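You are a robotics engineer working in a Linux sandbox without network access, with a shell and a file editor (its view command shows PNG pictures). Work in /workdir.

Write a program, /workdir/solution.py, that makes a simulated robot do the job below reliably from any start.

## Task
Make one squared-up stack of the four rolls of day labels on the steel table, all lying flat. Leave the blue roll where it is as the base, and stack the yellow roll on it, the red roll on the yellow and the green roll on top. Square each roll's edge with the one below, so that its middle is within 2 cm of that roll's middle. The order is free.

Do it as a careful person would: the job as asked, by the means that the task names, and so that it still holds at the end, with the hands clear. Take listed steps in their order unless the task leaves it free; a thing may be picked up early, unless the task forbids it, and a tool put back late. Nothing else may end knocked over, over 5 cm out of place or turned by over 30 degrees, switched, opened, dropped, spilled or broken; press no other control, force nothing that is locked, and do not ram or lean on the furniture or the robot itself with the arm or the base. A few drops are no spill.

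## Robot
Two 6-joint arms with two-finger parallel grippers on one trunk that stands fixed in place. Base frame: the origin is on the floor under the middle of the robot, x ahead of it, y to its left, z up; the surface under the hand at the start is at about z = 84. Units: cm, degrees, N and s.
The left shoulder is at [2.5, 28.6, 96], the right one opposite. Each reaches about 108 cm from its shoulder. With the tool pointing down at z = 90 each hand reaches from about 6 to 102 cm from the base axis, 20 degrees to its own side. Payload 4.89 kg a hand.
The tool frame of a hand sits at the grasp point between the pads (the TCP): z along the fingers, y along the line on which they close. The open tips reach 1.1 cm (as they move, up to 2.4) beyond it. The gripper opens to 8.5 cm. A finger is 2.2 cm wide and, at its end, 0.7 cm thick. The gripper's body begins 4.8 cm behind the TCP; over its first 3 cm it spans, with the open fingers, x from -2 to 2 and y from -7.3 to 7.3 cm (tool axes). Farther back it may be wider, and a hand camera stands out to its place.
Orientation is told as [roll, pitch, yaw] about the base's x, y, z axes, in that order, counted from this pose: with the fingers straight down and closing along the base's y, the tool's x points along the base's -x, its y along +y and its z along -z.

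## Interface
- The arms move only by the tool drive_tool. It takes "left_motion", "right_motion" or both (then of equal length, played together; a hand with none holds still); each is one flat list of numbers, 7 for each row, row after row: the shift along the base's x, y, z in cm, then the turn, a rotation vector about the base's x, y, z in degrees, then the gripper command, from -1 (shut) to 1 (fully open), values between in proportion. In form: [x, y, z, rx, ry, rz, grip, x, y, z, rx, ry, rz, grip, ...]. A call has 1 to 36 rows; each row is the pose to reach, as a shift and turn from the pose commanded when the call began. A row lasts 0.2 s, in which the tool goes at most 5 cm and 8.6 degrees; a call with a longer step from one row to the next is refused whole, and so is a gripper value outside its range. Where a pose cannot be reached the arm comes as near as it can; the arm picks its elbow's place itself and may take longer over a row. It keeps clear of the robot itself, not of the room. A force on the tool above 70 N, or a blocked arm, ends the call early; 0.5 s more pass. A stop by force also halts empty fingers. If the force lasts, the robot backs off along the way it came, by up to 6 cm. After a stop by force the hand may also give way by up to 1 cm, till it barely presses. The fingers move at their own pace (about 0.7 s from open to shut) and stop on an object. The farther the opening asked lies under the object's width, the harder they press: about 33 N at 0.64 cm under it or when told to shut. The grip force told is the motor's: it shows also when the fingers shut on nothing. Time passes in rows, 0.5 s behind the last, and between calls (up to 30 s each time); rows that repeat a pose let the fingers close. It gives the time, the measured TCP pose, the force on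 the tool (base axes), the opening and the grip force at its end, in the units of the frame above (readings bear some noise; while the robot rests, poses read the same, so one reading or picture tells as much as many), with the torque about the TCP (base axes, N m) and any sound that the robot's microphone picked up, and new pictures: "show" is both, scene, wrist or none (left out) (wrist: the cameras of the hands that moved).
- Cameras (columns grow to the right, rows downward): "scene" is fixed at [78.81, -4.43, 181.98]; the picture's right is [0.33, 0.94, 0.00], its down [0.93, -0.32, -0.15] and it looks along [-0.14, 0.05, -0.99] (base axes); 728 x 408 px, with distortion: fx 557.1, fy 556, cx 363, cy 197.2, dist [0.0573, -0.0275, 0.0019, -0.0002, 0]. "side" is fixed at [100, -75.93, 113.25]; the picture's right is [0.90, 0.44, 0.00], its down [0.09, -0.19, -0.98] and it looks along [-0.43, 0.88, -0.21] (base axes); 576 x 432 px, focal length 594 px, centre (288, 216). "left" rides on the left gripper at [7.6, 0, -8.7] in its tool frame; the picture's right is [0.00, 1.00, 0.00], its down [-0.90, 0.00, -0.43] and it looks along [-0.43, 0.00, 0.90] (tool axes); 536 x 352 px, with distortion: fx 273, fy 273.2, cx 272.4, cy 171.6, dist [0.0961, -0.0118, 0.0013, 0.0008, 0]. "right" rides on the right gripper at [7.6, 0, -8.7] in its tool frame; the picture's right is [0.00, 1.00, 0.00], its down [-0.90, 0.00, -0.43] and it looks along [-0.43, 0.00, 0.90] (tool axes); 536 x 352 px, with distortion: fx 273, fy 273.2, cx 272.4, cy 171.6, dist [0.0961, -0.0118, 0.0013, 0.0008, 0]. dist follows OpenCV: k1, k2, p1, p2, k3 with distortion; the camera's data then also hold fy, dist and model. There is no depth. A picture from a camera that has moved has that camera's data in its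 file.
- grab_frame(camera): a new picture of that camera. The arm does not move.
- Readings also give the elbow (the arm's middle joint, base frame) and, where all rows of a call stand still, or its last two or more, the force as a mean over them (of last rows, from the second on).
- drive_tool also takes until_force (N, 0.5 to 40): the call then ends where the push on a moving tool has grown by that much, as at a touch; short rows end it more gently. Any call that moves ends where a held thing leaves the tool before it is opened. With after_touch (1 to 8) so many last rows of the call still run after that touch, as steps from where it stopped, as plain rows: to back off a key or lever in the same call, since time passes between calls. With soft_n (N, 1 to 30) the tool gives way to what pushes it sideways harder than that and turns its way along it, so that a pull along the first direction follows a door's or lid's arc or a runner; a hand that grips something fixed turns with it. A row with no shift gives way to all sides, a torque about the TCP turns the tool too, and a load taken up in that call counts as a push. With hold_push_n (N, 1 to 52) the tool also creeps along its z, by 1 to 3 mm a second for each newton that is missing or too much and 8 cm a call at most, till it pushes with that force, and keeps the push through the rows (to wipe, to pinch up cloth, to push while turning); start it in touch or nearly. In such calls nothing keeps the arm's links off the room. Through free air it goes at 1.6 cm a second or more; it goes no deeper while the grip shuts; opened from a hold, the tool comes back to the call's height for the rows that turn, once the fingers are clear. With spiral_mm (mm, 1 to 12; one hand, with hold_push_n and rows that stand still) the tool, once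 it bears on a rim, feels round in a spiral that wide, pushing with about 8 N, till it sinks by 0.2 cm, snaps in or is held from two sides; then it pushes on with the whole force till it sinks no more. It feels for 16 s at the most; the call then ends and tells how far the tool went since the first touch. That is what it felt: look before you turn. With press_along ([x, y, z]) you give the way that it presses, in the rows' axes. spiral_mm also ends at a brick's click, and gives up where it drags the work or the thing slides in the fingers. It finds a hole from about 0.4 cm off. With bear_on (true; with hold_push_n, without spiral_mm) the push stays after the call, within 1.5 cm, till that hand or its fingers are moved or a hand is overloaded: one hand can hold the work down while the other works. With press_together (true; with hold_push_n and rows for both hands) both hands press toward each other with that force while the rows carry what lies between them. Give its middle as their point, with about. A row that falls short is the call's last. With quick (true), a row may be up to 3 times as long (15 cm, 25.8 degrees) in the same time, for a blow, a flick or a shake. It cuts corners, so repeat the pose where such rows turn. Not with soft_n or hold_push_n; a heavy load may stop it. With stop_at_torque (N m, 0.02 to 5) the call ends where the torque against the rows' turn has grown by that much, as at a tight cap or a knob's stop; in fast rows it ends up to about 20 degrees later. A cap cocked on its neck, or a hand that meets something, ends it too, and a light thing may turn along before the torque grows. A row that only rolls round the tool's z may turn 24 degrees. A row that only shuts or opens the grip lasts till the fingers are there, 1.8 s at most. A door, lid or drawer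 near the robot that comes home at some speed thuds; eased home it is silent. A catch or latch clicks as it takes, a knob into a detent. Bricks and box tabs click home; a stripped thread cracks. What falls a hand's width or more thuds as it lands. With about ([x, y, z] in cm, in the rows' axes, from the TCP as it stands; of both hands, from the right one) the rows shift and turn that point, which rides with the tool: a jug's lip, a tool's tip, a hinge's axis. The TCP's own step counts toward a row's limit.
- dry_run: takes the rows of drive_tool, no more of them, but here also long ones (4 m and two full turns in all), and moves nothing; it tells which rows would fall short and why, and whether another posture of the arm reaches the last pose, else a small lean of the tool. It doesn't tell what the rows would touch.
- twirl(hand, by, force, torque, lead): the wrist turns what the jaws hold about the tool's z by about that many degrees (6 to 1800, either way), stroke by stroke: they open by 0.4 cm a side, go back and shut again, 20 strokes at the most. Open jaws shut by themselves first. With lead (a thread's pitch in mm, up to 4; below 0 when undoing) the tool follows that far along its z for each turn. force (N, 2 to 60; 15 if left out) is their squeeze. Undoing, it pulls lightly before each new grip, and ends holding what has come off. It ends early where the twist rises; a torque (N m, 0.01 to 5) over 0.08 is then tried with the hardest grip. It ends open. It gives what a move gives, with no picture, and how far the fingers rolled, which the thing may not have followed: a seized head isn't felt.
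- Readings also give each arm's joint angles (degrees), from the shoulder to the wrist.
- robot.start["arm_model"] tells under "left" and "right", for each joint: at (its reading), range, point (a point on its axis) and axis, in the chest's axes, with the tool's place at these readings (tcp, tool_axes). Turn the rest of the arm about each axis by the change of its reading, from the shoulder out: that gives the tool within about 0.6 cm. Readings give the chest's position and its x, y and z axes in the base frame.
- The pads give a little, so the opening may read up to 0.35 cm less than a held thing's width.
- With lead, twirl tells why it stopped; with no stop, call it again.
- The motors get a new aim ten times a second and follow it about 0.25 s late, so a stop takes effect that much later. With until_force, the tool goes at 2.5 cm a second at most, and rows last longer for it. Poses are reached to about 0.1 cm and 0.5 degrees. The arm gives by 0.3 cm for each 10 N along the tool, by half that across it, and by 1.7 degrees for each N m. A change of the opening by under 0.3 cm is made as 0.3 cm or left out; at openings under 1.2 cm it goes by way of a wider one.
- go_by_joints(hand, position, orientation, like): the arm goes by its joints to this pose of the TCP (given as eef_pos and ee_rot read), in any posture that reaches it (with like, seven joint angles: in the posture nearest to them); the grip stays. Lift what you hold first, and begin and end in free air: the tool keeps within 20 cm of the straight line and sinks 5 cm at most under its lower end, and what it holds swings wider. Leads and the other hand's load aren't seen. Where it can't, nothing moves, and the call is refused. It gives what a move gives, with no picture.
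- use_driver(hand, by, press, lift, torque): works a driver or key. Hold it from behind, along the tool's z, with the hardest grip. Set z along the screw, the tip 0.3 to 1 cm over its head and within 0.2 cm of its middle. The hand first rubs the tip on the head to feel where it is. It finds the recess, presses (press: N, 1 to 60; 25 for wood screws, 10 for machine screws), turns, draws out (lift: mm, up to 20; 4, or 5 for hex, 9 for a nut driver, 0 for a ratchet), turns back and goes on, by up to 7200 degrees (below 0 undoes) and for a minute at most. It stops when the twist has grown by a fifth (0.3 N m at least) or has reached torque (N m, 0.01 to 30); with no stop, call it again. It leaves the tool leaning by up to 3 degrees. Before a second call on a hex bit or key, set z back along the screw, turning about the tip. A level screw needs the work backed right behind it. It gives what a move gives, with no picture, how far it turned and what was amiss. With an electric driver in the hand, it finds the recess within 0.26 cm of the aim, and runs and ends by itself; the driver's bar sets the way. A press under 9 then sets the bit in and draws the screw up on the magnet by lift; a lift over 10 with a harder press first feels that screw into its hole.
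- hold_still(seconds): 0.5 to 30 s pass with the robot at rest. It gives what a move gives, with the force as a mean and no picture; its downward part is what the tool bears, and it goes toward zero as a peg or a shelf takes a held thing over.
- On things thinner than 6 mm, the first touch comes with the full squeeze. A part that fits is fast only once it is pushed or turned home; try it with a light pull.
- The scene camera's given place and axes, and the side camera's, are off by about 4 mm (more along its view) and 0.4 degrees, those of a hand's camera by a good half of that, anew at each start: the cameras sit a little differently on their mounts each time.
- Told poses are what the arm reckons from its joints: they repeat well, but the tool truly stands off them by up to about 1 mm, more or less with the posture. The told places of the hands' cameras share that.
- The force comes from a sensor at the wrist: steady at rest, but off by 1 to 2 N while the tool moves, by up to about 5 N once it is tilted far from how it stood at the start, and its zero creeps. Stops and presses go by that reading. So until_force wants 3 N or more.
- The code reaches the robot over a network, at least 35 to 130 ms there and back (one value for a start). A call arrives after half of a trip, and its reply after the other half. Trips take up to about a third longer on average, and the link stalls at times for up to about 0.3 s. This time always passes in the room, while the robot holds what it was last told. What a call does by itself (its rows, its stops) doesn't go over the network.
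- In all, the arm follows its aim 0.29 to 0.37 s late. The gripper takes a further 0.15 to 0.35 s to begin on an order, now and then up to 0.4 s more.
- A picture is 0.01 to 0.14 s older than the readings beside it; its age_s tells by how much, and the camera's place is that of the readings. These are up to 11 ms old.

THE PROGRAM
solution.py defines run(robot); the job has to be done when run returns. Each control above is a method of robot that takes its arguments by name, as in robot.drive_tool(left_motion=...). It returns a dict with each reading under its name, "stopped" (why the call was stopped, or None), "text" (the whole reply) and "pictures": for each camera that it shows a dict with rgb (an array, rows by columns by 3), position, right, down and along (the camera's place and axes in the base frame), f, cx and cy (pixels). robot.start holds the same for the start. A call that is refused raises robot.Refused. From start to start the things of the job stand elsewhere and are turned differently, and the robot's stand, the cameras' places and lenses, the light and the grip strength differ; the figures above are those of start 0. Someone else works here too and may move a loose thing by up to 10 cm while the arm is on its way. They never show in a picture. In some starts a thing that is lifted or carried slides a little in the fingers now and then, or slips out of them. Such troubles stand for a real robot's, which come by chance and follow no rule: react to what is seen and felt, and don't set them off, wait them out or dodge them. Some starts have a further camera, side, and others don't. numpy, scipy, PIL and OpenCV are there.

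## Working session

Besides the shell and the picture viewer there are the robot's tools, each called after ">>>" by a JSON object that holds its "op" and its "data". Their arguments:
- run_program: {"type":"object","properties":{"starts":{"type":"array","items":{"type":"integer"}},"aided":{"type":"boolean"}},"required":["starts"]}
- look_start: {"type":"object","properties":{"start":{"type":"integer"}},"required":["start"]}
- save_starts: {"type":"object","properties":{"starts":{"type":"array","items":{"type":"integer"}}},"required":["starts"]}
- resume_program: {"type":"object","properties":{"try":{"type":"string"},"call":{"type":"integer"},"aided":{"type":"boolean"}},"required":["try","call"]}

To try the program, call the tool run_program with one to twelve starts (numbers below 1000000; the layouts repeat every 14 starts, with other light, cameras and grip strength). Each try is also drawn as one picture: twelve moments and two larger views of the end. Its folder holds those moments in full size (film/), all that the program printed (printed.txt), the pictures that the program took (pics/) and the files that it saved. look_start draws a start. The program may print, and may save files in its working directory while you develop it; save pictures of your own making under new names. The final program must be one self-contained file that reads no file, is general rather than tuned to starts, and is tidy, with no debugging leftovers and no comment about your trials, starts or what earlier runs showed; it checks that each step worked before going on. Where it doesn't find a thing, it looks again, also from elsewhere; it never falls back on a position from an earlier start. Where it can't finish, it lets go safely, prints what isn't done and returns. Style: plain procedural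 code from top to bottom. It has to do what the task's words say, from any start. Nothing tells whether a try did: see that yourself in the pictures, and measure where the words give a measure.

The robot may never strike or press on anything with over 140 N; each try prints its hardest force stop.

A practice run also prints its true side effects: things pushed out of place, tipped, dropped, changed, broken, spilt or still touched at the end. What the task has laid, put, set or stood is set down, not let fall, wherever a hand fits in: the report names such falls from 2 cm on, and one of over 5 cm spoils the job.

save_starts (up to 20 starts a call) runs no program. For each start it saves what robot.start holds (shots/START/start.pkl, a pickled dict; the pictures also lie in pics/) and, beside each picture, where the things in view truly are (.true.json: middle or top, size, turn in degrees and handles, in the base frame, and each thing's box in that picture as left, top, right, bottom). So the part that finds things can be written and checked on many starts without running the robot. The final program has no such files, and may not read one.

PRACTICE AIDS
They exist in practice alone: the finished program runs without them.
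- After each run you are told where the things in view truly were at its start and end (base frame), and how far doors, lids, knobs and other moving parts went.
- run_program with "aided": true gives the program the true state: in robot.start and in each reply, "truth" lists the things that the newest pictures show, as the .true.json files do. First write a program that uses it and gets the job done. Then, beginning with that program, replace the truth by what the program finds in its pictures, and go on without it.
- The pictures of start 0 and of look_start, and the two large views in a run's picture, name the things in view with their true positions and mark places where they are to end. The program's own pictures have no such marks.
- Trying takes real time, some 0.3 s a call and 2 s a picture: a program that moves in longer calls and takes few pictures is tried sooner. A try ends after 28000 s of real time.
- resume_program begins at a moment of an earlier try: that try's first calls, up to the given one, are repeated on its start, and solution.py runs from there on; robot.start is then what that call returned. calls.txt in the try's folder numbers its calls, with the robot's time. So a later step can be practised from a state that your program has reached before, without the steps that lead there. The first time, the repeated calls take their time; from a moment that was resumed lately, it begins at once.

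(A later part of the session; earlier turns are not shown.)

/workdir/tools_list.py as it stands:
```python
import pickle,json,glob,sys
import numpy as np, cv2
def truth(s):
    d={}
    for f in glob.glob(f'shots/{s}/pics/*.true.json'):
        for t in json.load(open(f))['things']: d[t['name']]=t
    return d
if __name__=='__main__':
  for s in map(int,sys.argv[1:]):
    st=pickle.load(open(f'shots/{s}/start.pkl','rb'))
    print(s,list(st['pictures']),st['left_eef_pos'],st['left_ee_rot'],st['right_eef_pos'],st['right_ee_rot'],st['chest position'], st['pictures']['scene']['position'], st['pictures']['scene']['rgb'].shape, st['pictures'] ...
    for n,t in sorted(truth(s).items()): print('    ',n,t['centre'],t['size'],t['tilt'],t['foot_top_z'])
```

View /workdir/pics/m0.png

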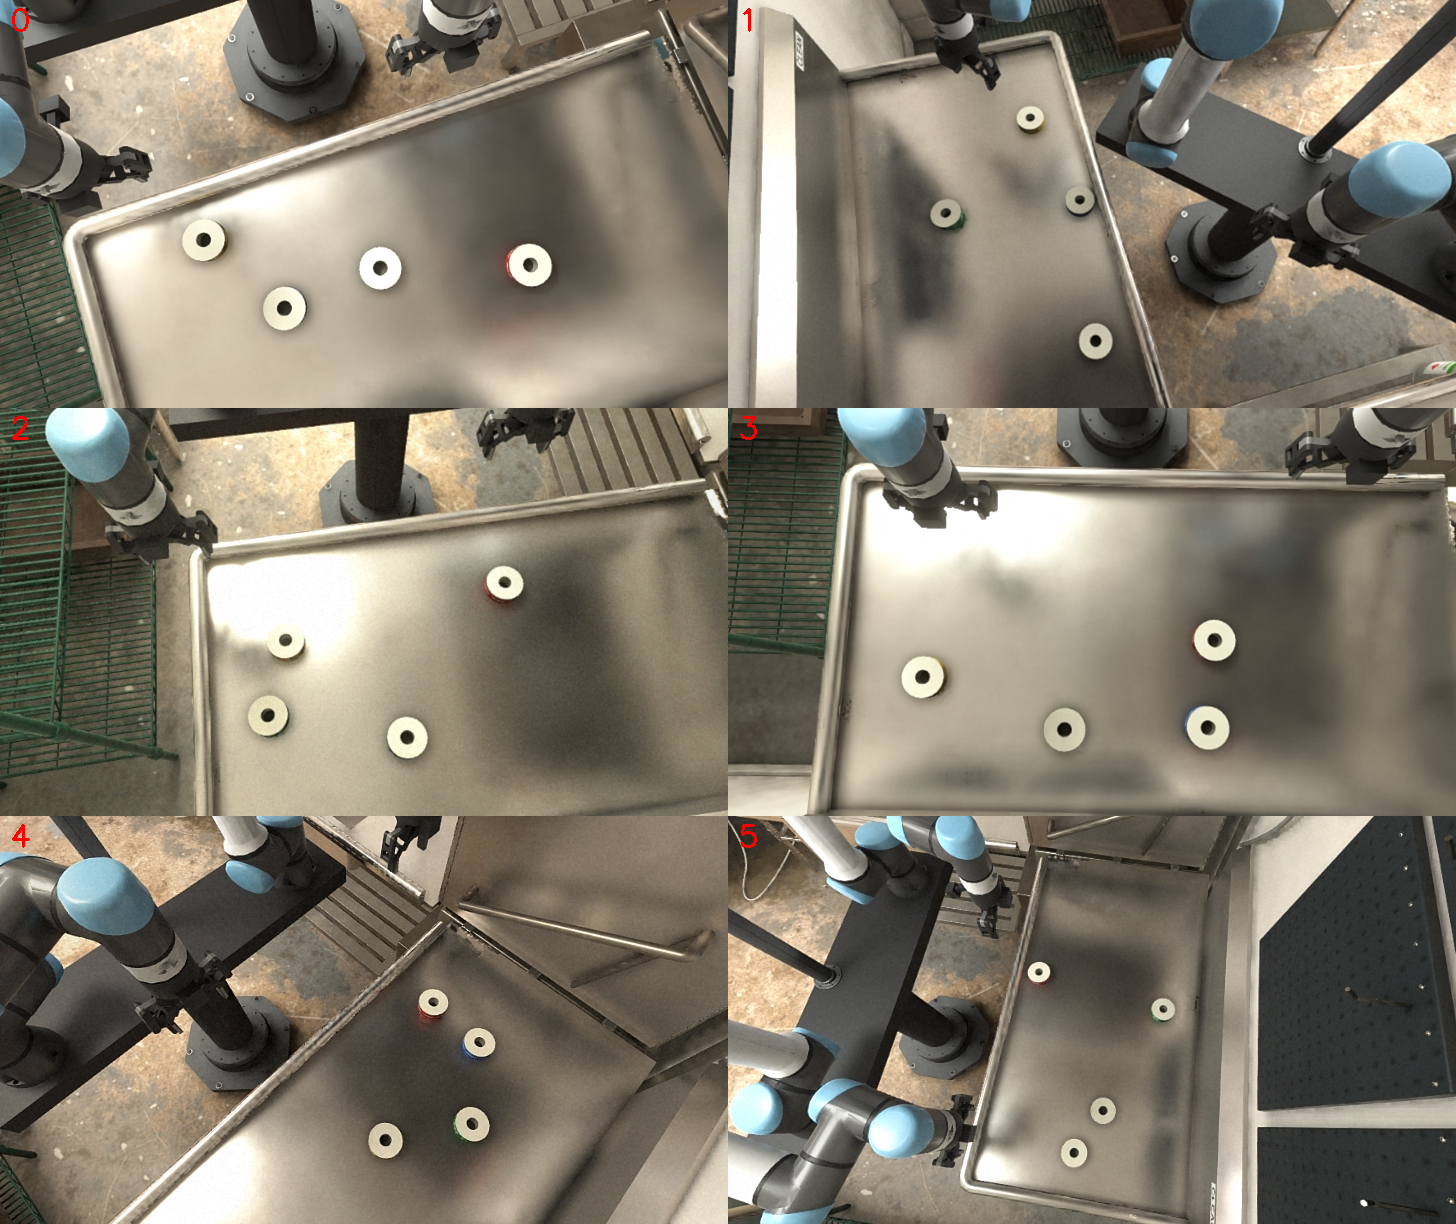

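View /workdir/pics/m1.png

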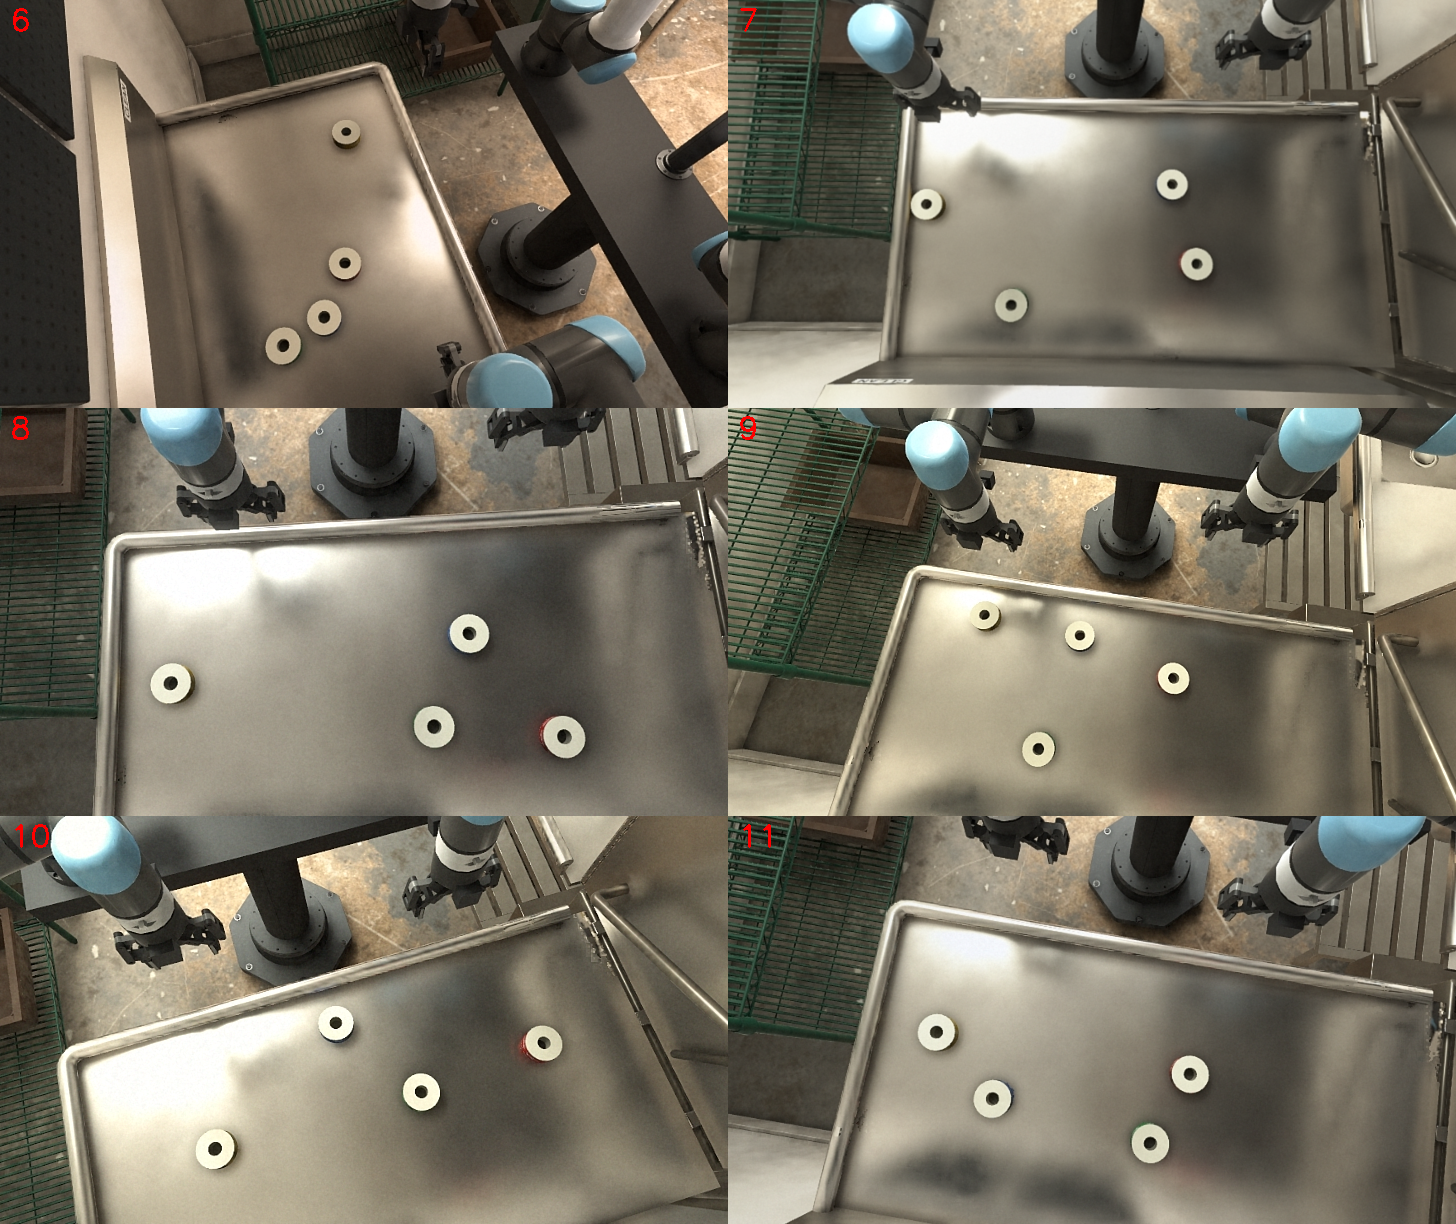

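View /workdir/pics/m2.png

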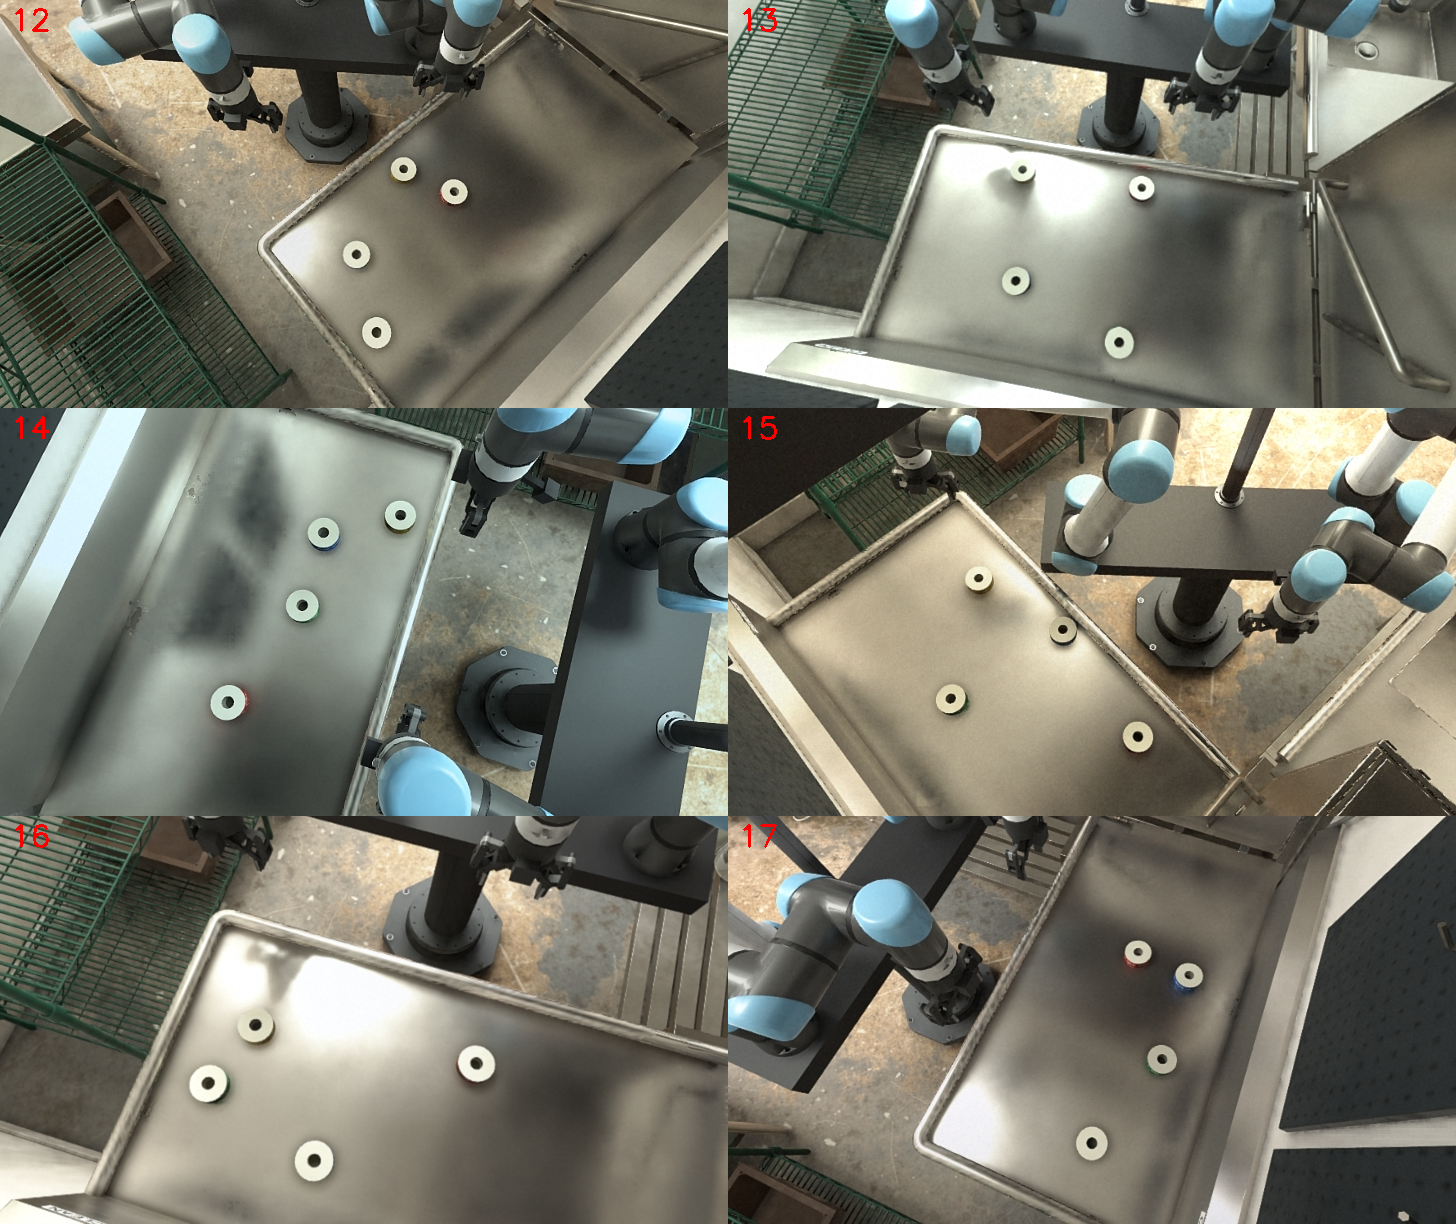

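```bash
cd /workdir; sed -i "s/print('    ',n,t\['centre'\],t\['size'\],t\['tilt'\],t\['foot_top_z'\])/print('    ',n,t.get('centre'),t.get('size'),t.get('tilt'),t.get('foot_top_z'),t if 'size' not in t else '')/" tools_list.py; python3 tools_list.py $(seq 0 19)
```

```text
0 ['scene', 'right', 'left', 'side'] [53.83, 15.72, 109.41] [0.0, 0.0, 0.1] [55.15, -33.12, 105.72] [0.0, 0.0, -0.1] [0.0, -0.01, 95.99] [ 78.81  -4.43 181.98] (408, 728, 3) (352, 536, 3) 273.0
     friday label roll [78.4, -0.4, 85.3] [7.2, 7.2, 2.7] 0 [84.0, 86.7] 
     monday label roll [79.4, -18.0, 85.3] [7.2, 7.2, 2.7] 0 [84.0, 86.7] 
     tuesday label roll [63.8, -27.5, 85.3] [7.2, 7.2, 2.7] 0 [84.0, 86.7] 
     wednesday label roll [86.3, 24.1, 85.3] [7.2, 7.2, 2.7] 0 [84.0, 86.7] 
1 ['scene', 'right', 'left', 'side'] [38.22, -6.77, 114.38] [0.0, 0.0, 0.0] [31.35, -78.59, 105.57] [0.1, 0.1, 0.0] [0.01, 0.01, 95.99] [ 70.54 -25.93 182.4 ] (408, 728, 3) (352, 536, 3) 273.0
     friday label roll [58.2, -73.5, 85.3] [7.2, 7.2, 2.7] 0 [84.0, 86.7] 
     monday label roll [39.0, -47.0, 85.3] [7.2, 7.2, 2.7] 0 [84.0, 86.7] 
     tuesday label roll [25.1, -70.6, 85.3] [7.2, 7.2, 2.7] 0 [84.0, 86.7] 
     wednesday label roll [65.6, -27.3, 85.3] [7.2, 7.2, 2.7] 0 [84.0, 86.7] 
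2 ['scene', 'right', 'left', 'side'] [54.56, 12.76, 107.62] [0.0, 0.0, -0.1] [66.63, -45.18, 108.68] [0.0, -0.1, -0.1] [0.02, -0.01, 95.99] [106.99 -21.59 182.57] (408, 728, 3) (352, 536, 3) 273.0
     friday label roll [90.3, -36.6, 85.3] [7.2, 7.2, 2.7] 0 [84.0, 86.7] 
     monday label roll [97.9, -12.1, 85.3] [7.2, 7.2, 2.7] 0 [84.0, 86.7] 
     tuesday label roll [76.5, -32.1, 85.3] [7.2, 7.2, 2.7] 0 [84.0, 86.7] 
     wednesday label roll [70.9, 12.6, 85.3] [7.2, 7.2, 2.7] 0 [84.0, 86.7] 
3 ['scene', 'right', 'left', 'side'] [63.25, 23.77, 110.23] [0.0, -0.1, -0.2] [68.56, -29.77, 105.57] [0.0, 0.0, 0.0] [-0.01, -0.01, 95.99] [ 95.01  -8.9  184.76] (408, 728, 3) (352, 536, 3) 273.0
     friday label roll [101.0, -13.1, 85.3] [7.2, 7.2, 2.7] 0 [84.0, 86.7] 
     monday label roll [100.1, 11.5, 85.3] [7.2, 7.2, 2.7] 0 [84.0, 86.7] 
     tuesday label roll [92.5, -38.0, 85.3] [7.2, 7.2, 2.7] 0 [84.0, 86.7] 
     wednesday label roll [85.0, 12.9, 85.3] [7.2, 7.2, 2.7] 0 [84.0, 86.7] 
4 ['scene', 'right', 'left', 'side'] [47.92, 43.9, 113.24] [0.0, 0.0, 0.1] [46.75, -8.05, 114.88] [0.0, -0.1, 0.0] [0.02, 0.0, 96.0] [ 87.58 -11.09 176.95] (408, 728, 3) (352, 536, 3) 273.0
     dishwasher lift door [65.5, 75.5, 112.1] None None None {'name': 'dishwasher lift door', 'centre': [65.5, 75.5, 112.1], 'handles': [[79.0, 53.5, 108.5]], 'moves': 'slides', 'axis': [0.0, 0.0, 1.0], 'now': 0.0, 'shut_open': [0.0, 44.0], 'box': [348, 103, 568, 366]}
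     friday label roll [93.0, 17.4, 85.3] [7.2, 7.2, 2.7] 0 [84.0, 86.7] 
     monday label roll [82.8, 33.7, 85.3] [7.2, 7.2, 2.7] 0 [84.0, 86.7] 
     tuesday label roll [81.9, 1.9, 85.3] [7.2, 7.2, 2.7] 0 [84.0, 86.7] 
     wednesday label roll [68.2, 34.4, 85.3] [7.2, 7.2, 2.7] 0 [84.0, 86.7] 
5 ['scene', 'right', 'left', 'side'] [54.57, 13.0, 110.84] [-0.1, 0.0, 0.0] [58.04, -38.92, 105.66] [-0.1, -0.1, 0.0] [-0.01, 0.01, 96.01] [ 86.38 -34.   190.3 ] (408, 728, 3) (352, 536, 3) 273.0
     friday label roll [103.3, 4.2, 85.3] [7.2, 7.2, 2.7] 0 [84.0, 86.7] 
     monday label roll [89.2, -29.1, 85.3] [7.2, 7.2, 2.7] 0 [84.0, 86.7] 
     tuesday label roll [83.0, -41.3, 85.3] [7.2, 7.2, 2.7] 0 [84.0, 86.7] 
     wednesday label roll [62.2, 10.4, 85.3] [7.2, 7.2, 2.7] 0 [84.0, 86.7] 
6 ['scene', 'right', 'left', 'side'] [69.82, 32.39, 104.54] [0.0, 0.0, 0.0] [54.41, -28.43, 111.85] [0.1, 0.0, -0.1] [0.0, -0.01, 96.02] [ 84.21  27.34 181.78] (408, 728, 3) (352, 536, 3) 273.0
     friday label roll [97.2, 14.6, 85.3] [7.2, 7.2, 2.7] 0 [84.0, 86.7] 
     monday label roll [87.7, 11.7, 85.3] [7.2, 7.2, 2.7] 0 [84.0, 86.7] 
     tuesday label roll [70.2, -30.9, 85.3] [7.2, 7.2, 2.7] 0 [84.0, 86.7] 
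     wednesday label roll [80.2, 1.8, 85.3] [7.2, 7.2, 2.7] 0 [84.0, 86.7] 
7 ['scene', 'right', 'left', 'side'] [56.31, 19.73, 111.82] [-0.1, 0.0, 0.1] [64.06, -37.79, 105.16] [-0.1, 0.0, 0.0] [0.03, -0.01, 96.01] [ 93.85  -9.39 187.28] (408, 728, 3) (352, 536, 3) 273.0
     friday label roll [103.2, -26.9, 85.3] [7.2, 7.2, 2.7] 0 [84.0, 86.7] 
     monday label roll [74.6, 10.0, 85.3] [7.2, 7.2, 2.7] 0 [84.0, 86.7] 
     tuesday label roll [80.4, -47.8, 85.3] [7.2, 7.2, 2.7] 0 [84.0, 86.7] 
     wednesday label roll [93.2, 15.4, 85.3] [7.2, 7.2, 2.7] 0 [84.0, 86.7] 
8 ['scene', 'right', 'left', 'side'] [52.65, 19.25, 113.04] [0.0, 0.0, 0.0] [59.65, -24.93, 107.69] [0.0, -0.1, -0.1] [0.01, 0.0, 96.01] [ 91.37  -7.44 189.17] (408, 728, 3) (352, 536, 3) 273.0
     friday label roll [93.3, 4.6, 85.3] [7.2, 7.2, 2.7] 0 [84.0, 86.7] 
     monday label roll [76.9, 12.5, 85.3] [7.2, 7.2, 2.7] 0 [84.0, 86.7] 
     tuesday label roll [82.8, -42.4, 85.3] [7.2, 7.2, 2.7] 0 [84.0, 86.7] 
     wednesday label roll [96.2, 27.3, 85.3] [7.2, 7.2, 2.7] 0 [84.0, 86.7] 
9 ['scene', 'right', 'left', 'side'] [53.08, 18.0, 113.64] [0.0, 0.0, 0.0] [58.44, -28.93, 107.06] [0.0, 0.0, 0.0] [-0.01, -0.02, 96.0] [ 89.55  -2.28 180.46] (408, 728, 3) (352, 536, 3) 273.0
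     friday label roll [97.4, -14.0, 85.3] [7.2, 7.2, 2.7] 0 [84.0, 86.7] 
     monday label roll [70.5, -9.2, 85.3] [7.2, 7.2, 2.7] 0 [84.0, 86.7] 
     tuesday label roll [69.1, -33.3, 85.3] [7.2, 7.2, 2.7] 0 [84.0, 86.7] 
     wednesday label roll [77.1, 14.2, 85.3] [7.2, 7.2, 2.7] 0 [84.0, 86.7] 
10 ['scene', 'right', 'left', 'side'] [57.47, 26.4, 112.14] [-0.1, -0.1, 0.0] [53.76, -15.85, 112.0] [0.0, 0.0, 0.0] [-0.0, 0.01, 95.99] [ 92.79   1.94 186.55] (408, 728, 3) (352, 536, 3) 273.0
     friday label roll [82.7, 16.5, 85.3] [7.2, 7.2, 2.7] 0 [84.0, 86.7] 
     monday label roll [64.4, 4.4, 85.3] [7.2, 7.2, 2.7] 0 [84.0, 86.7] 
     tuesday label roll [81.4, -24.1, 85.3] [7.2, 7.2, 2.7] 0 [84.0, 86.7] 
     wednesday label roll [80.5, 43.0, 85.3] [7.2, 7.2, 2.7] 0 [84.0, 86.7] 
11 ['scene', 'right', 'left', 'side'] [54.8, 11.71, 112.58] [0.0, -0.1, -0.1] [50.05, -25.35, 111.1] [0.0, -0.1, -0.2] [-0.0, 0.01, 96.0] [ 81.44  -9.51 181.71] (408, 728, 3) (352, 536, 3) 273.0
     friday label roll [92.9, 4.8, 85.3] [7.2, 7.2, 2.7] 0 [84.0, 86.7] 
     monday label roll [89.9, -26.7, 85.3] [7.2, 7.2, 2.7] 0 [84.0, 86.7] 
     tuesday label roll [79.1, -40.1, 85.3] [7.2, 7.2, 2.7] 0 [84.0, 86.7] 
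     wednesday label roll [78.5, 10.4, 85.3] [7.2, 7.2, 2.7] 0 [84.0, 86.7] 
12 ['scene', 'right', 'left', 'side'] [45.16, 41.65, 109.05] [-0.1, 0.1, 0.0] [55.94, -1.1, 107.94] [0.1, 0.0, 0.1] [0.0, 0.01, 96.02] [ 93.69  27.03 183.16] (408, 728, 3) (352, 536, 3) 273.0
     friday label roll [99.9, 30.2, 85.3] [7.2, 7.2, 2.7] 0 [84.0, 86.7] 
     monday label roll [81.0, 23.8, 85.3] [7.2, 7.2, 2.7] 0 [84.0, 86.7] 
     tuesday label roll [56.0, 35.4, 85.3] [7.2, 7.2, 2.7] 0 [84.0, 86.7] 
     wednesday label roll [61.8, 49.6, 85.3] [7.2, 7.2, 2.7] 0 [84.0, 86.7] 
13 ['scene', 'right', 'left', 'side'] [53.23, 17.64, 113.43] [0.0, 0.0, 0.0] [58.58, -34.92, 108.36] [0.0, 0.0, 0.0] [0.0, 0.02, 95.99] [ 99.74   2.64 184.21] (408, 728, 3) (352, 536, 3) 273.0
     friday label roll [105.3, 10.8, 85.3] [7.2, 7.2, 2.7] 0 [84.0, 86.7] 
     monday label roll [95.2, -18.6, 85.3] [7.2, 7.2, 2.7] 0 [84.0, 86.7] 
     tuesday label roll [63.8, -24.4, 85.3] [7.2, 7.2, 2.7] 0 [84.0, 86.7] 
     wednesday label roll [63.2, 10.9, 85.3] [7.2, 7.2, 2.7] 0 [84.0, 86.7] 
14 ['scene', 'right', 'left', 'side'] [52.3, 20.22, 113.06] [0.0, 0.0, 0.0] [51.61, -21.74, 112.76] [0.1, -0.1, 0.0] [0.01, 0.0, 96.01] [ 60.54  13.32 181.77] (408, 728, 3) (352, 536, 3) 273.0
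     friday label roll [78.4, -0.4, 85.3] [7.2, 7.2, 2.7] 0 [84.0, 86.7] 
     monday label roll [79.4, -18.0, 85.3] [7.2, 7.2, 2.7] 0 [84.0, 86.7] 
     tuesday label roll [63.8, -27.5, 85.3] [7.2, 7.2, 2.7] 0 [84.0, 86.7] 
     wednesday label roll [86.3, 24.1, 85.3] [7.2, 7.2, 2.7] 0 [84.0, 86.7] 
15 ['scene', 'right', 'left', 'side'] [47.42, -1.86, 112.41] [0.0, 0.0, 0.1] [14.25, -78.72, 109.14] [0.0, 0.0, 0.0] [0.0, 0.01, 96.0] [ 89.67 -37.14 222.47] (408, 728, 3) (352, 536, 3) 273.0
     friday label roll [58.2, -73.5, 85.3] [7.2, 7.2, 2.7] 0 [84.0, 86.7] 
     monday label roll [39.0, -47.0, 85.3] [7.2, 7.2, 2.7] 0 [84.0, 86.7] 
     tuesday label roll [25.1, -70.6, 85.3] [7.2, 7.2, 2.7] 0 [84.0, 86.7] 
     wednesday label roll [65.6, -27.3, 85.3] [7.2, 7.2, 2.7] 0 [84.0, 86.7] 
16 ['scene', 'right', 'left', 'side'] [46.92, 6.84, 112.28] [0.0, 0.0, 0.0] [51.57, -41.05, 105.42] [0.0, 0.0, 0.0] [0.0, 0.0, 95.99] [ 96.74  -3.03 184.51] (408, 728, 3) (352, 536, 3) 273.0
     friday label roll [90.3, -36.6, 85.3] [7.2, 7.2, 2.7] 0 [84.0, 86.7] 
     monday label roll [97.9, -12.1, 85.3] [7.2, 7.2, 2.7] 0 [84.0, 86.7] 
     tuesday label roll [76.5, -32.1, 85.3] [7.2, 7.2, 2.7] 0 [84.0, 86.7] 
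     wednesday label roll [70.9, 12.6, 85.3] [7.2, 7.2, 2.7] 0 [84.0, 86.7] 
17 ['scene', 'right', 'left', 'side'] [53.78, 15.86, 104.84] [0.0, 0.0, 0.0] [59.77, -23.34, 111.6] [0.0, -0.1, 0.0] [0.0, -0.02, 96.01] [ 93.88 -39.22 179.18] (408, 728, 3) (352, 536, 3) 273.0
     friday label roll [101.0, -13.1, 85.3] [7.2, 7.2, 2.7] 0 [84.0, 86.7] 
     monday label roll [100.1, 11.5, 85.3] [7.2, 7.2, 2.7] 0 [84.0, 86.7] 
     tuesday label roll [92.5, -38.0, 85.3] [7.2, 7.2, 2.7] 0 [84.0, 86.7] 
     wednesday label roll [85.0, 12.9, 85.3] [7.2, 7.2, 2.7] 0 [84.0, 86.7] 
18 ['scene', 'right', 'left', 'side'] [44.73, 42.53, 106.46] [0.1, 0.0, 0.0] [42.01, -52.76, 109.85] [0.0, 0.0, 0.0] [0.0, 0.01, 96.0] [102.4  -14.3  195.92] (408, 728, 3) (352, 536, 3) 273.0
     dishwasher lift door [65.5, 75.5, 112.1] None None None {'name': 'dishwasher lift door', 'centre': [65.5, 75.5, 112.1], 'handles': [[79.0, 53.5, 108.5]], 'moves': 'slides', 'axis': [0.0, 0.0, 1.0], 'now': 0.0, 'shut_open': [0.0, 44.0], 'box': [375, 146, 568, 366]}
     friday label roll [93.0, 17.4, 85.3] [7.2, 7.2, 2.7] 0 [84.0, 86.7] 
     monday label roll [82.8, 33.7, 85.3] [7.2, 7.2, 2.7] 0 [84.0, 86.7] 
     tuesday label roll [81.9, 1.9, 85.3] [7.2, 7.2, 2.7] 0 [84.0, 86.7] 
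     wednesday label roll [68.2, 34.4, 85.3] [7.2, 7.2, 2.7] 0 [84.0, 86.7] 
19 ['scene', 'right', 'left', 'side'] [59.49, 10.71, 105.64] [0.0, 0.0, 0.0] [34.78, -66.66, 109.94] [0.0, 0.0, -0.1] [0.0, -0.0, 96.01] [ 75.58 -33.23 201.05] (408, 728, 3) (352, 536, 3) 273.0
     friday label roll [103.3, 4.2, 85.3] [7.2, 7.2, 2.7] 0 [84.0, 86.7] 
     monday label roll [89.2, -29.1, 85.3] [7.2, 7.2, 2.7] 0 [84.0, 86.7] 
     tuesday label roll [83.0, -41.3, 85.3] [7.2, 7.2, 2.7] 0 [84.0, 86.7] 
     wednesday label roll [62.2, 10.4, 85.3] [7.2, 7.2, 2.7] 0 [84.0, 86.7] 
```

```bash
cd /workdir; python3 - <<'E'
import pickle,numpy as np,cv2
for k,rg in enumerate([range(0,7),range(7,14)]):
    ims=[]
    for s in rg:
        st=pickle.load(open(f'/workdir/shots/{s}/start.pkl','rb'))
        row=[]
        for c in ['right','left','side']:
            if c in st['pictures']:
                im=cv2.resize(st['pictures'][c]['rgb'],(440,290))
            else: im=np.zeros((290,440,3),np.uint8)
            cv2.putText(im,str(s)+c,(10,30),0,1,(255,0,0),2)
            row.append(im)
        ims.append(np.hstack(row))
    cv2.imwrite(f'/workdir/pics/w{k}.png',np.vstack(ims)[...,::-1])
E
```

```text
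(no output)
```

View /workdir/pics/w0.png

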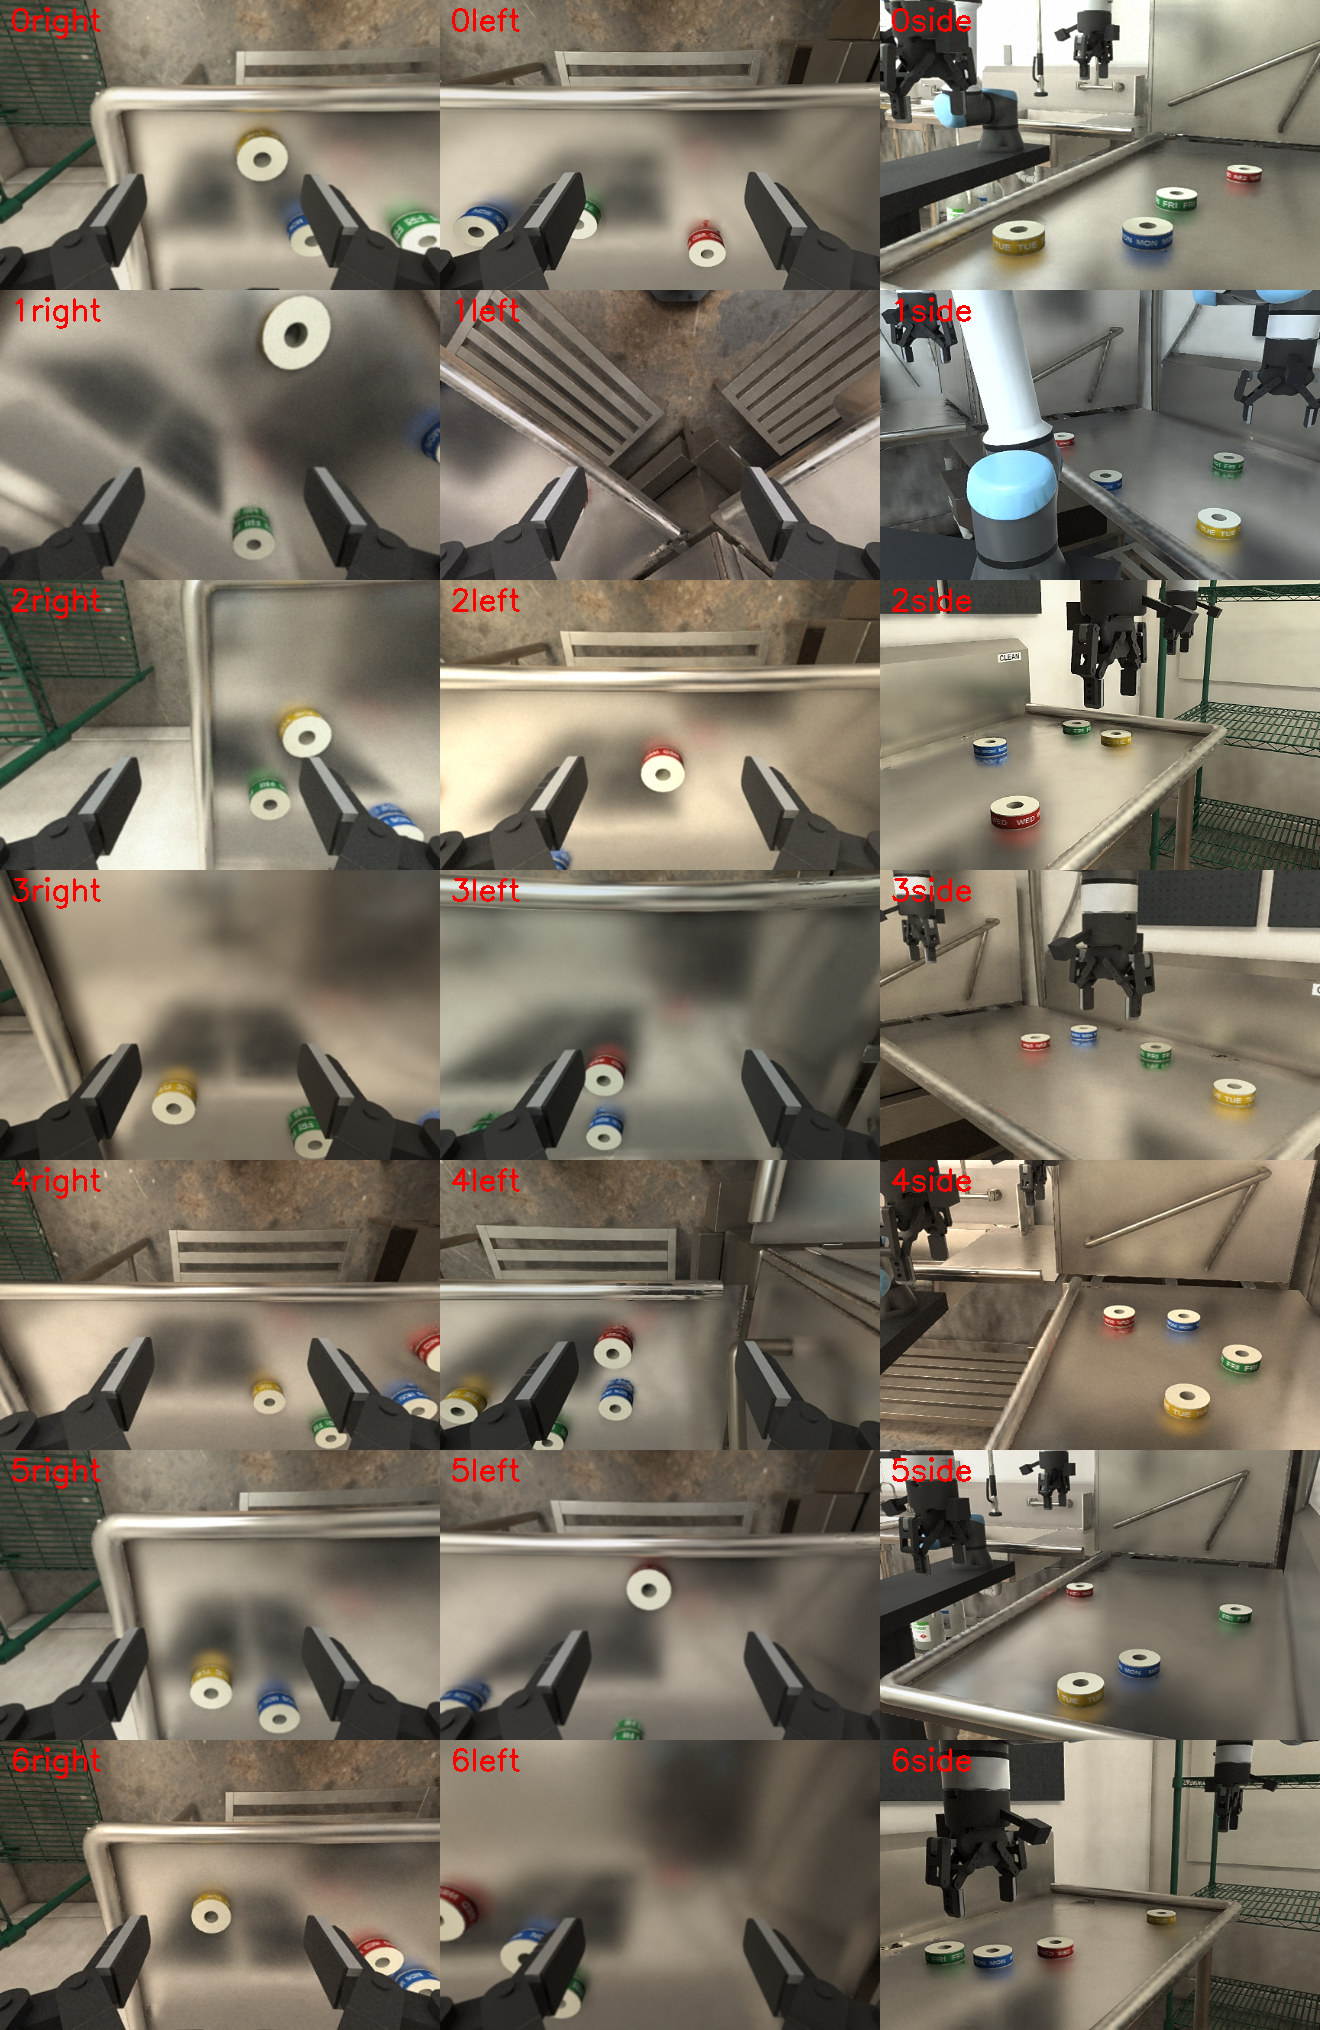

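>>> {"op": "save_starts", "data": {"starts": [20,21,22,23,24,25,26,27,28,29,30,31,32,33,34,35,36,37,38,39]}}

```text
shots/20: start.pkl, pics/000_scene.true.json, pics/000_right.true.json, pics/000_left.true.json, pics/000_side.true.json
shots/21: start.pkl, pics/000_scene.true.json, pics/000_right.true.json, pics/000_left.true.json, pics/000_side.true.json
shots/22: start.pkl, pics/000_scene.true.json, pics/000_right.true.json, pics/000_left.true.json, pics/000_side.true.json
shots/23: start.pkl, pics/000_scene.true.json, pics/000_right.true.json, pics/000_left.true.json, pics/000_side.true.json
shots/24: start.pkl, pics/000_scene.true.json, pics/000_right.true.json, pics/000_left.true.json, pics/000_side.true.json
shots/25: start.pkl, pics/000_scene.true.json, pics/000_right.true.json, pics/000_left.true.json, pics/000_side.true.json
shots/26: start.pkl, pics/000_scene.true.json, pics/000_right.true.json, pics/000_left.true.json, pics/000_side.true.json
shots/27: start.pkl, pics/000_scene.true.json, pics/000_right.true.json, pics/000_left.true.json, pics/000_side.true.json
shots/28: start.pkl, pics/000_scene.true.json, pics/000_right.true.json, pics/000_left.true.json, pics/000_side.true.json
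shots/29: start.pkl, pics/000_scene.true.json, pics/000_right.true.json, pics/000_left.true.json, pics/000_side.true.json
shots/30: start.pkl, pics/000_scene.true.json, pics/000_right.true.json, pics/000_left.true.json, pics/000_side.true.json
shots/31: start.pkl, pics/000_scene.true.json, pics/000_right.true.json, pics/000_left.true.json, pics/000_side.true.json
shots/32: start.pkl, pics/000_scene.true.json, pics/000_right.true.json, pics/000_left.true.json, pics/000_side.true.json
shots/33: start.pkl, pics/000_scene.true.json, pics/000_right.true.json, pics/000_left.true.json, pics/000_side.true.json
shots/34: start.pkl, pics/000_scene.true.json, pics/000_right.true.json, pics/000_left.true.json, pics/000_side.true.json
shots/35: start.pkl, pics/000_scene.true.json, pics/000_right.true.json, pics/000_left.true.json, pics/000_side.true.json
shots/36: start.pkl, pics/000_scene.true.json, pics/000_right.true.json, pics/000_left.true.json, pics/000_side.true.json
shots/37: start.pkl, pics/000_scene.true.json, pics/000_right.true.json, pics/000_left.true.json, pics/000_side.true.json
shots/38: start.pkl, pics/000_scene.true.json, pics/000_right.true.json, pics/000_left.true.json, pics/000_side.true.json
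shots/39: start.pkl, pics/000_scene.true.json, pics/000_right.true.json, pics/000_left.true.json, pics/000_side.true.json
```

>>> {"op": "save_starts", "data": {"starts": [40,41,42,43,44,45,46,47,48,49,50,51,52,53,54,55,56,57,58,59]}}

```text
shots/40: start.pkl, pics/000_scene.true.json, pics/000_right.true.json, pics/000_left.true.json, pics/000_side.true.json
shots/41: start.pkl, pics/000_scene.true.json, pics/000_right.true.json, pics/000_left.true.json, pics/000_side.true.json
shots/42: start.pkl, pics/000_scene.true.json, pics/000_right.true.json, pics/000_left.true.json, pics/000_side.true.json
shots/43: start.pkl, pics/000_scene.true.json, pics/000_right.true.json, pics/000_left.true.json, pics/000_side.true.json
shots/44: start.pkl, pics/000_scene.true.json, pics/000_right.true.json, pics/000_left.true.json, pics/000_side.true.json
shots/45: start.pkl, pics/000_scene.true.json, pics/000_right.true.json, pics/000_left.true.json, pics/000_side.true.json
shots/46: start.pkl, pics/000_scene.true.json, pics/000_right.true.json, pics/000_left.true.json, pics/000_side.true.json
shots/47: start.pkl, pics/000_scene.true.json, pics/000_right.true.json, pics/000_left.true.json, pics/000_side.true.json
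shots/48: start.pkl, pics/000_scene.true.json, pics/000_right.true.json, pics/000_left.true.json, pics/000_side.true.json
shots/49: start.pkl, pics/000_scene.true.json, pics/000_right.true.json, pics/000_left.true.json, pics/000_side.true.json
shots/50: start.pkl, pics/000_scene.true.json, pics/000_right.true.json, pics/000_left.true.json, pics/000_side.true.json
shots/51: start.pkl, pics/000_scene.true.json, pics/000_right.true.json, pics/000_left.true.json, pics/000_side.true.json
shots/52: start.pkl, pics/000_scene.true.json, pics/000_right.true.json, pics/000_left.true.json, pics/000_side.true.json
shots/53: start.pkl, pics/000_scene.true.json, pics/000_right.true.json, pics/000_left.true.json, pics/000_side.true.json
shots/54: start.pkl, pics/000_scene.true.json, pics/000_right.true.json, pics/000_left.true.json, pics/000_side.true.json
shots/55: start.pkl, pics/000_scene.true.json, pics/000_right.true.json, pics/000_left.true.json, pics/000_side.true.json
shots/56: start.pkl, pics/000_scene.true.json, pics/000_right.true.json, pics/000_left.true.json, pics/000_side.true.json
shots/57: start.pkl, pics/000_scene.true.json, pics/000_right.true.json, pics/000_left.true.json, pics/000_side.true.json
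shots/58: start.pkl, pics/000_scene.true.json, pics/000_right.true.json, pics/000_left.true.json, pics/000_side.true.json
shots/59: start.pkl, pics/000_scene.true.json, pics/000_right.true.json, pics/000_left.true.json, pics/000_side.true.json
```

```bash
cd /workdir; cat > common.py <<'E'
import pickle,json,glob,numpy as np,cv2
def load(s): return pickle.load(open(f'/workdir/shots/{s}/start.pkl','rb'))
NAMES={'monday':'blue','tuesday':'yellow','wednesday':'red','friday':'green'}
def truth(s):
    d={}
    for f in glob.glob(f'/workdir/shots/{s}/pics/*.true.json'):
        for t in json.load(open(f))['things']:
            n=t['name'].split()[0]
            if n in NAMES: d[NAMES[n]]=np.array(t['centre'])
    return d
def project(p,P):
    d=np.asarray(P,float)-p['position']
    z=d@p['along']; zz=np.where(z>1,z,np.nan)
    x=d@p['right']/zz; y=d@p['down']/zz
    k1,k2,p1,p2,k3=p.get('dist',[0]*5)
    r=x*x+y*y; r=np.where(r<2.5,r,np.nan); g=1+k1*r+k2*r*r+k3*r**3
    u=x*g+2*p1*x*y+p2*(r+2*x*x); v=y*g+p1*(r+2*y*y)+2*p2*x*y
    return np.nan_to_num(np.stack([p['f']*u+p['cx'],p.get('fy',p['f'])*v+p['cy']],-1),nan=-1e4)
def ray(p,uv):
    K=np.array([[p['f'],0,p['cx']],[0,p.get('fy',p['f']),p['cy']],[0,0,1]])
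    n=cv2.undistortPoints(np.array(uv,float).reshape(-1,1,2),K,np.array(p.get('dist',[0]*5),float)).reshape(-1,2)
    return n[:,:1]*p['right']+n[:,1:]*p['down']+p['along']
def ortho(p,z,x0,x1,y0,y1,res):
    X,Y=np.meshgrid(np.arange(x0,x1,res),np.arange(y0,y1,res),indexing='ij')
    uv=project(p,np.stack([X,Y,np.full_like(X,z)],-1)).astype(np.float32)
    return cv2.remap(p['rgb'],uv[...,0],uv[...,1],cv2.INTER_LINEAR)
E
python3 - <<'E'
from common import *
ims=[]
for s in range(14):
    st=load(s); im=ortho(st['pictures']['scene'],86.7,-10,140,-120,100,0.5)
    for y in (-42,42): cv2.circle(im,(int((y+120)*2),32),int(91.4*2),(0,255,255),1)
    cv2.putText(im,str(s),(10,30),0,1,(255,0,0),2); ims.append(im)
ims.append(ims[0]*0)
cv2.imwrite('pics/o.png',np.vstack([np.hstack(ims[i:i+3]) for i in range(0,15,3)])[...,::-1])
E
```

```text
(no output)
```

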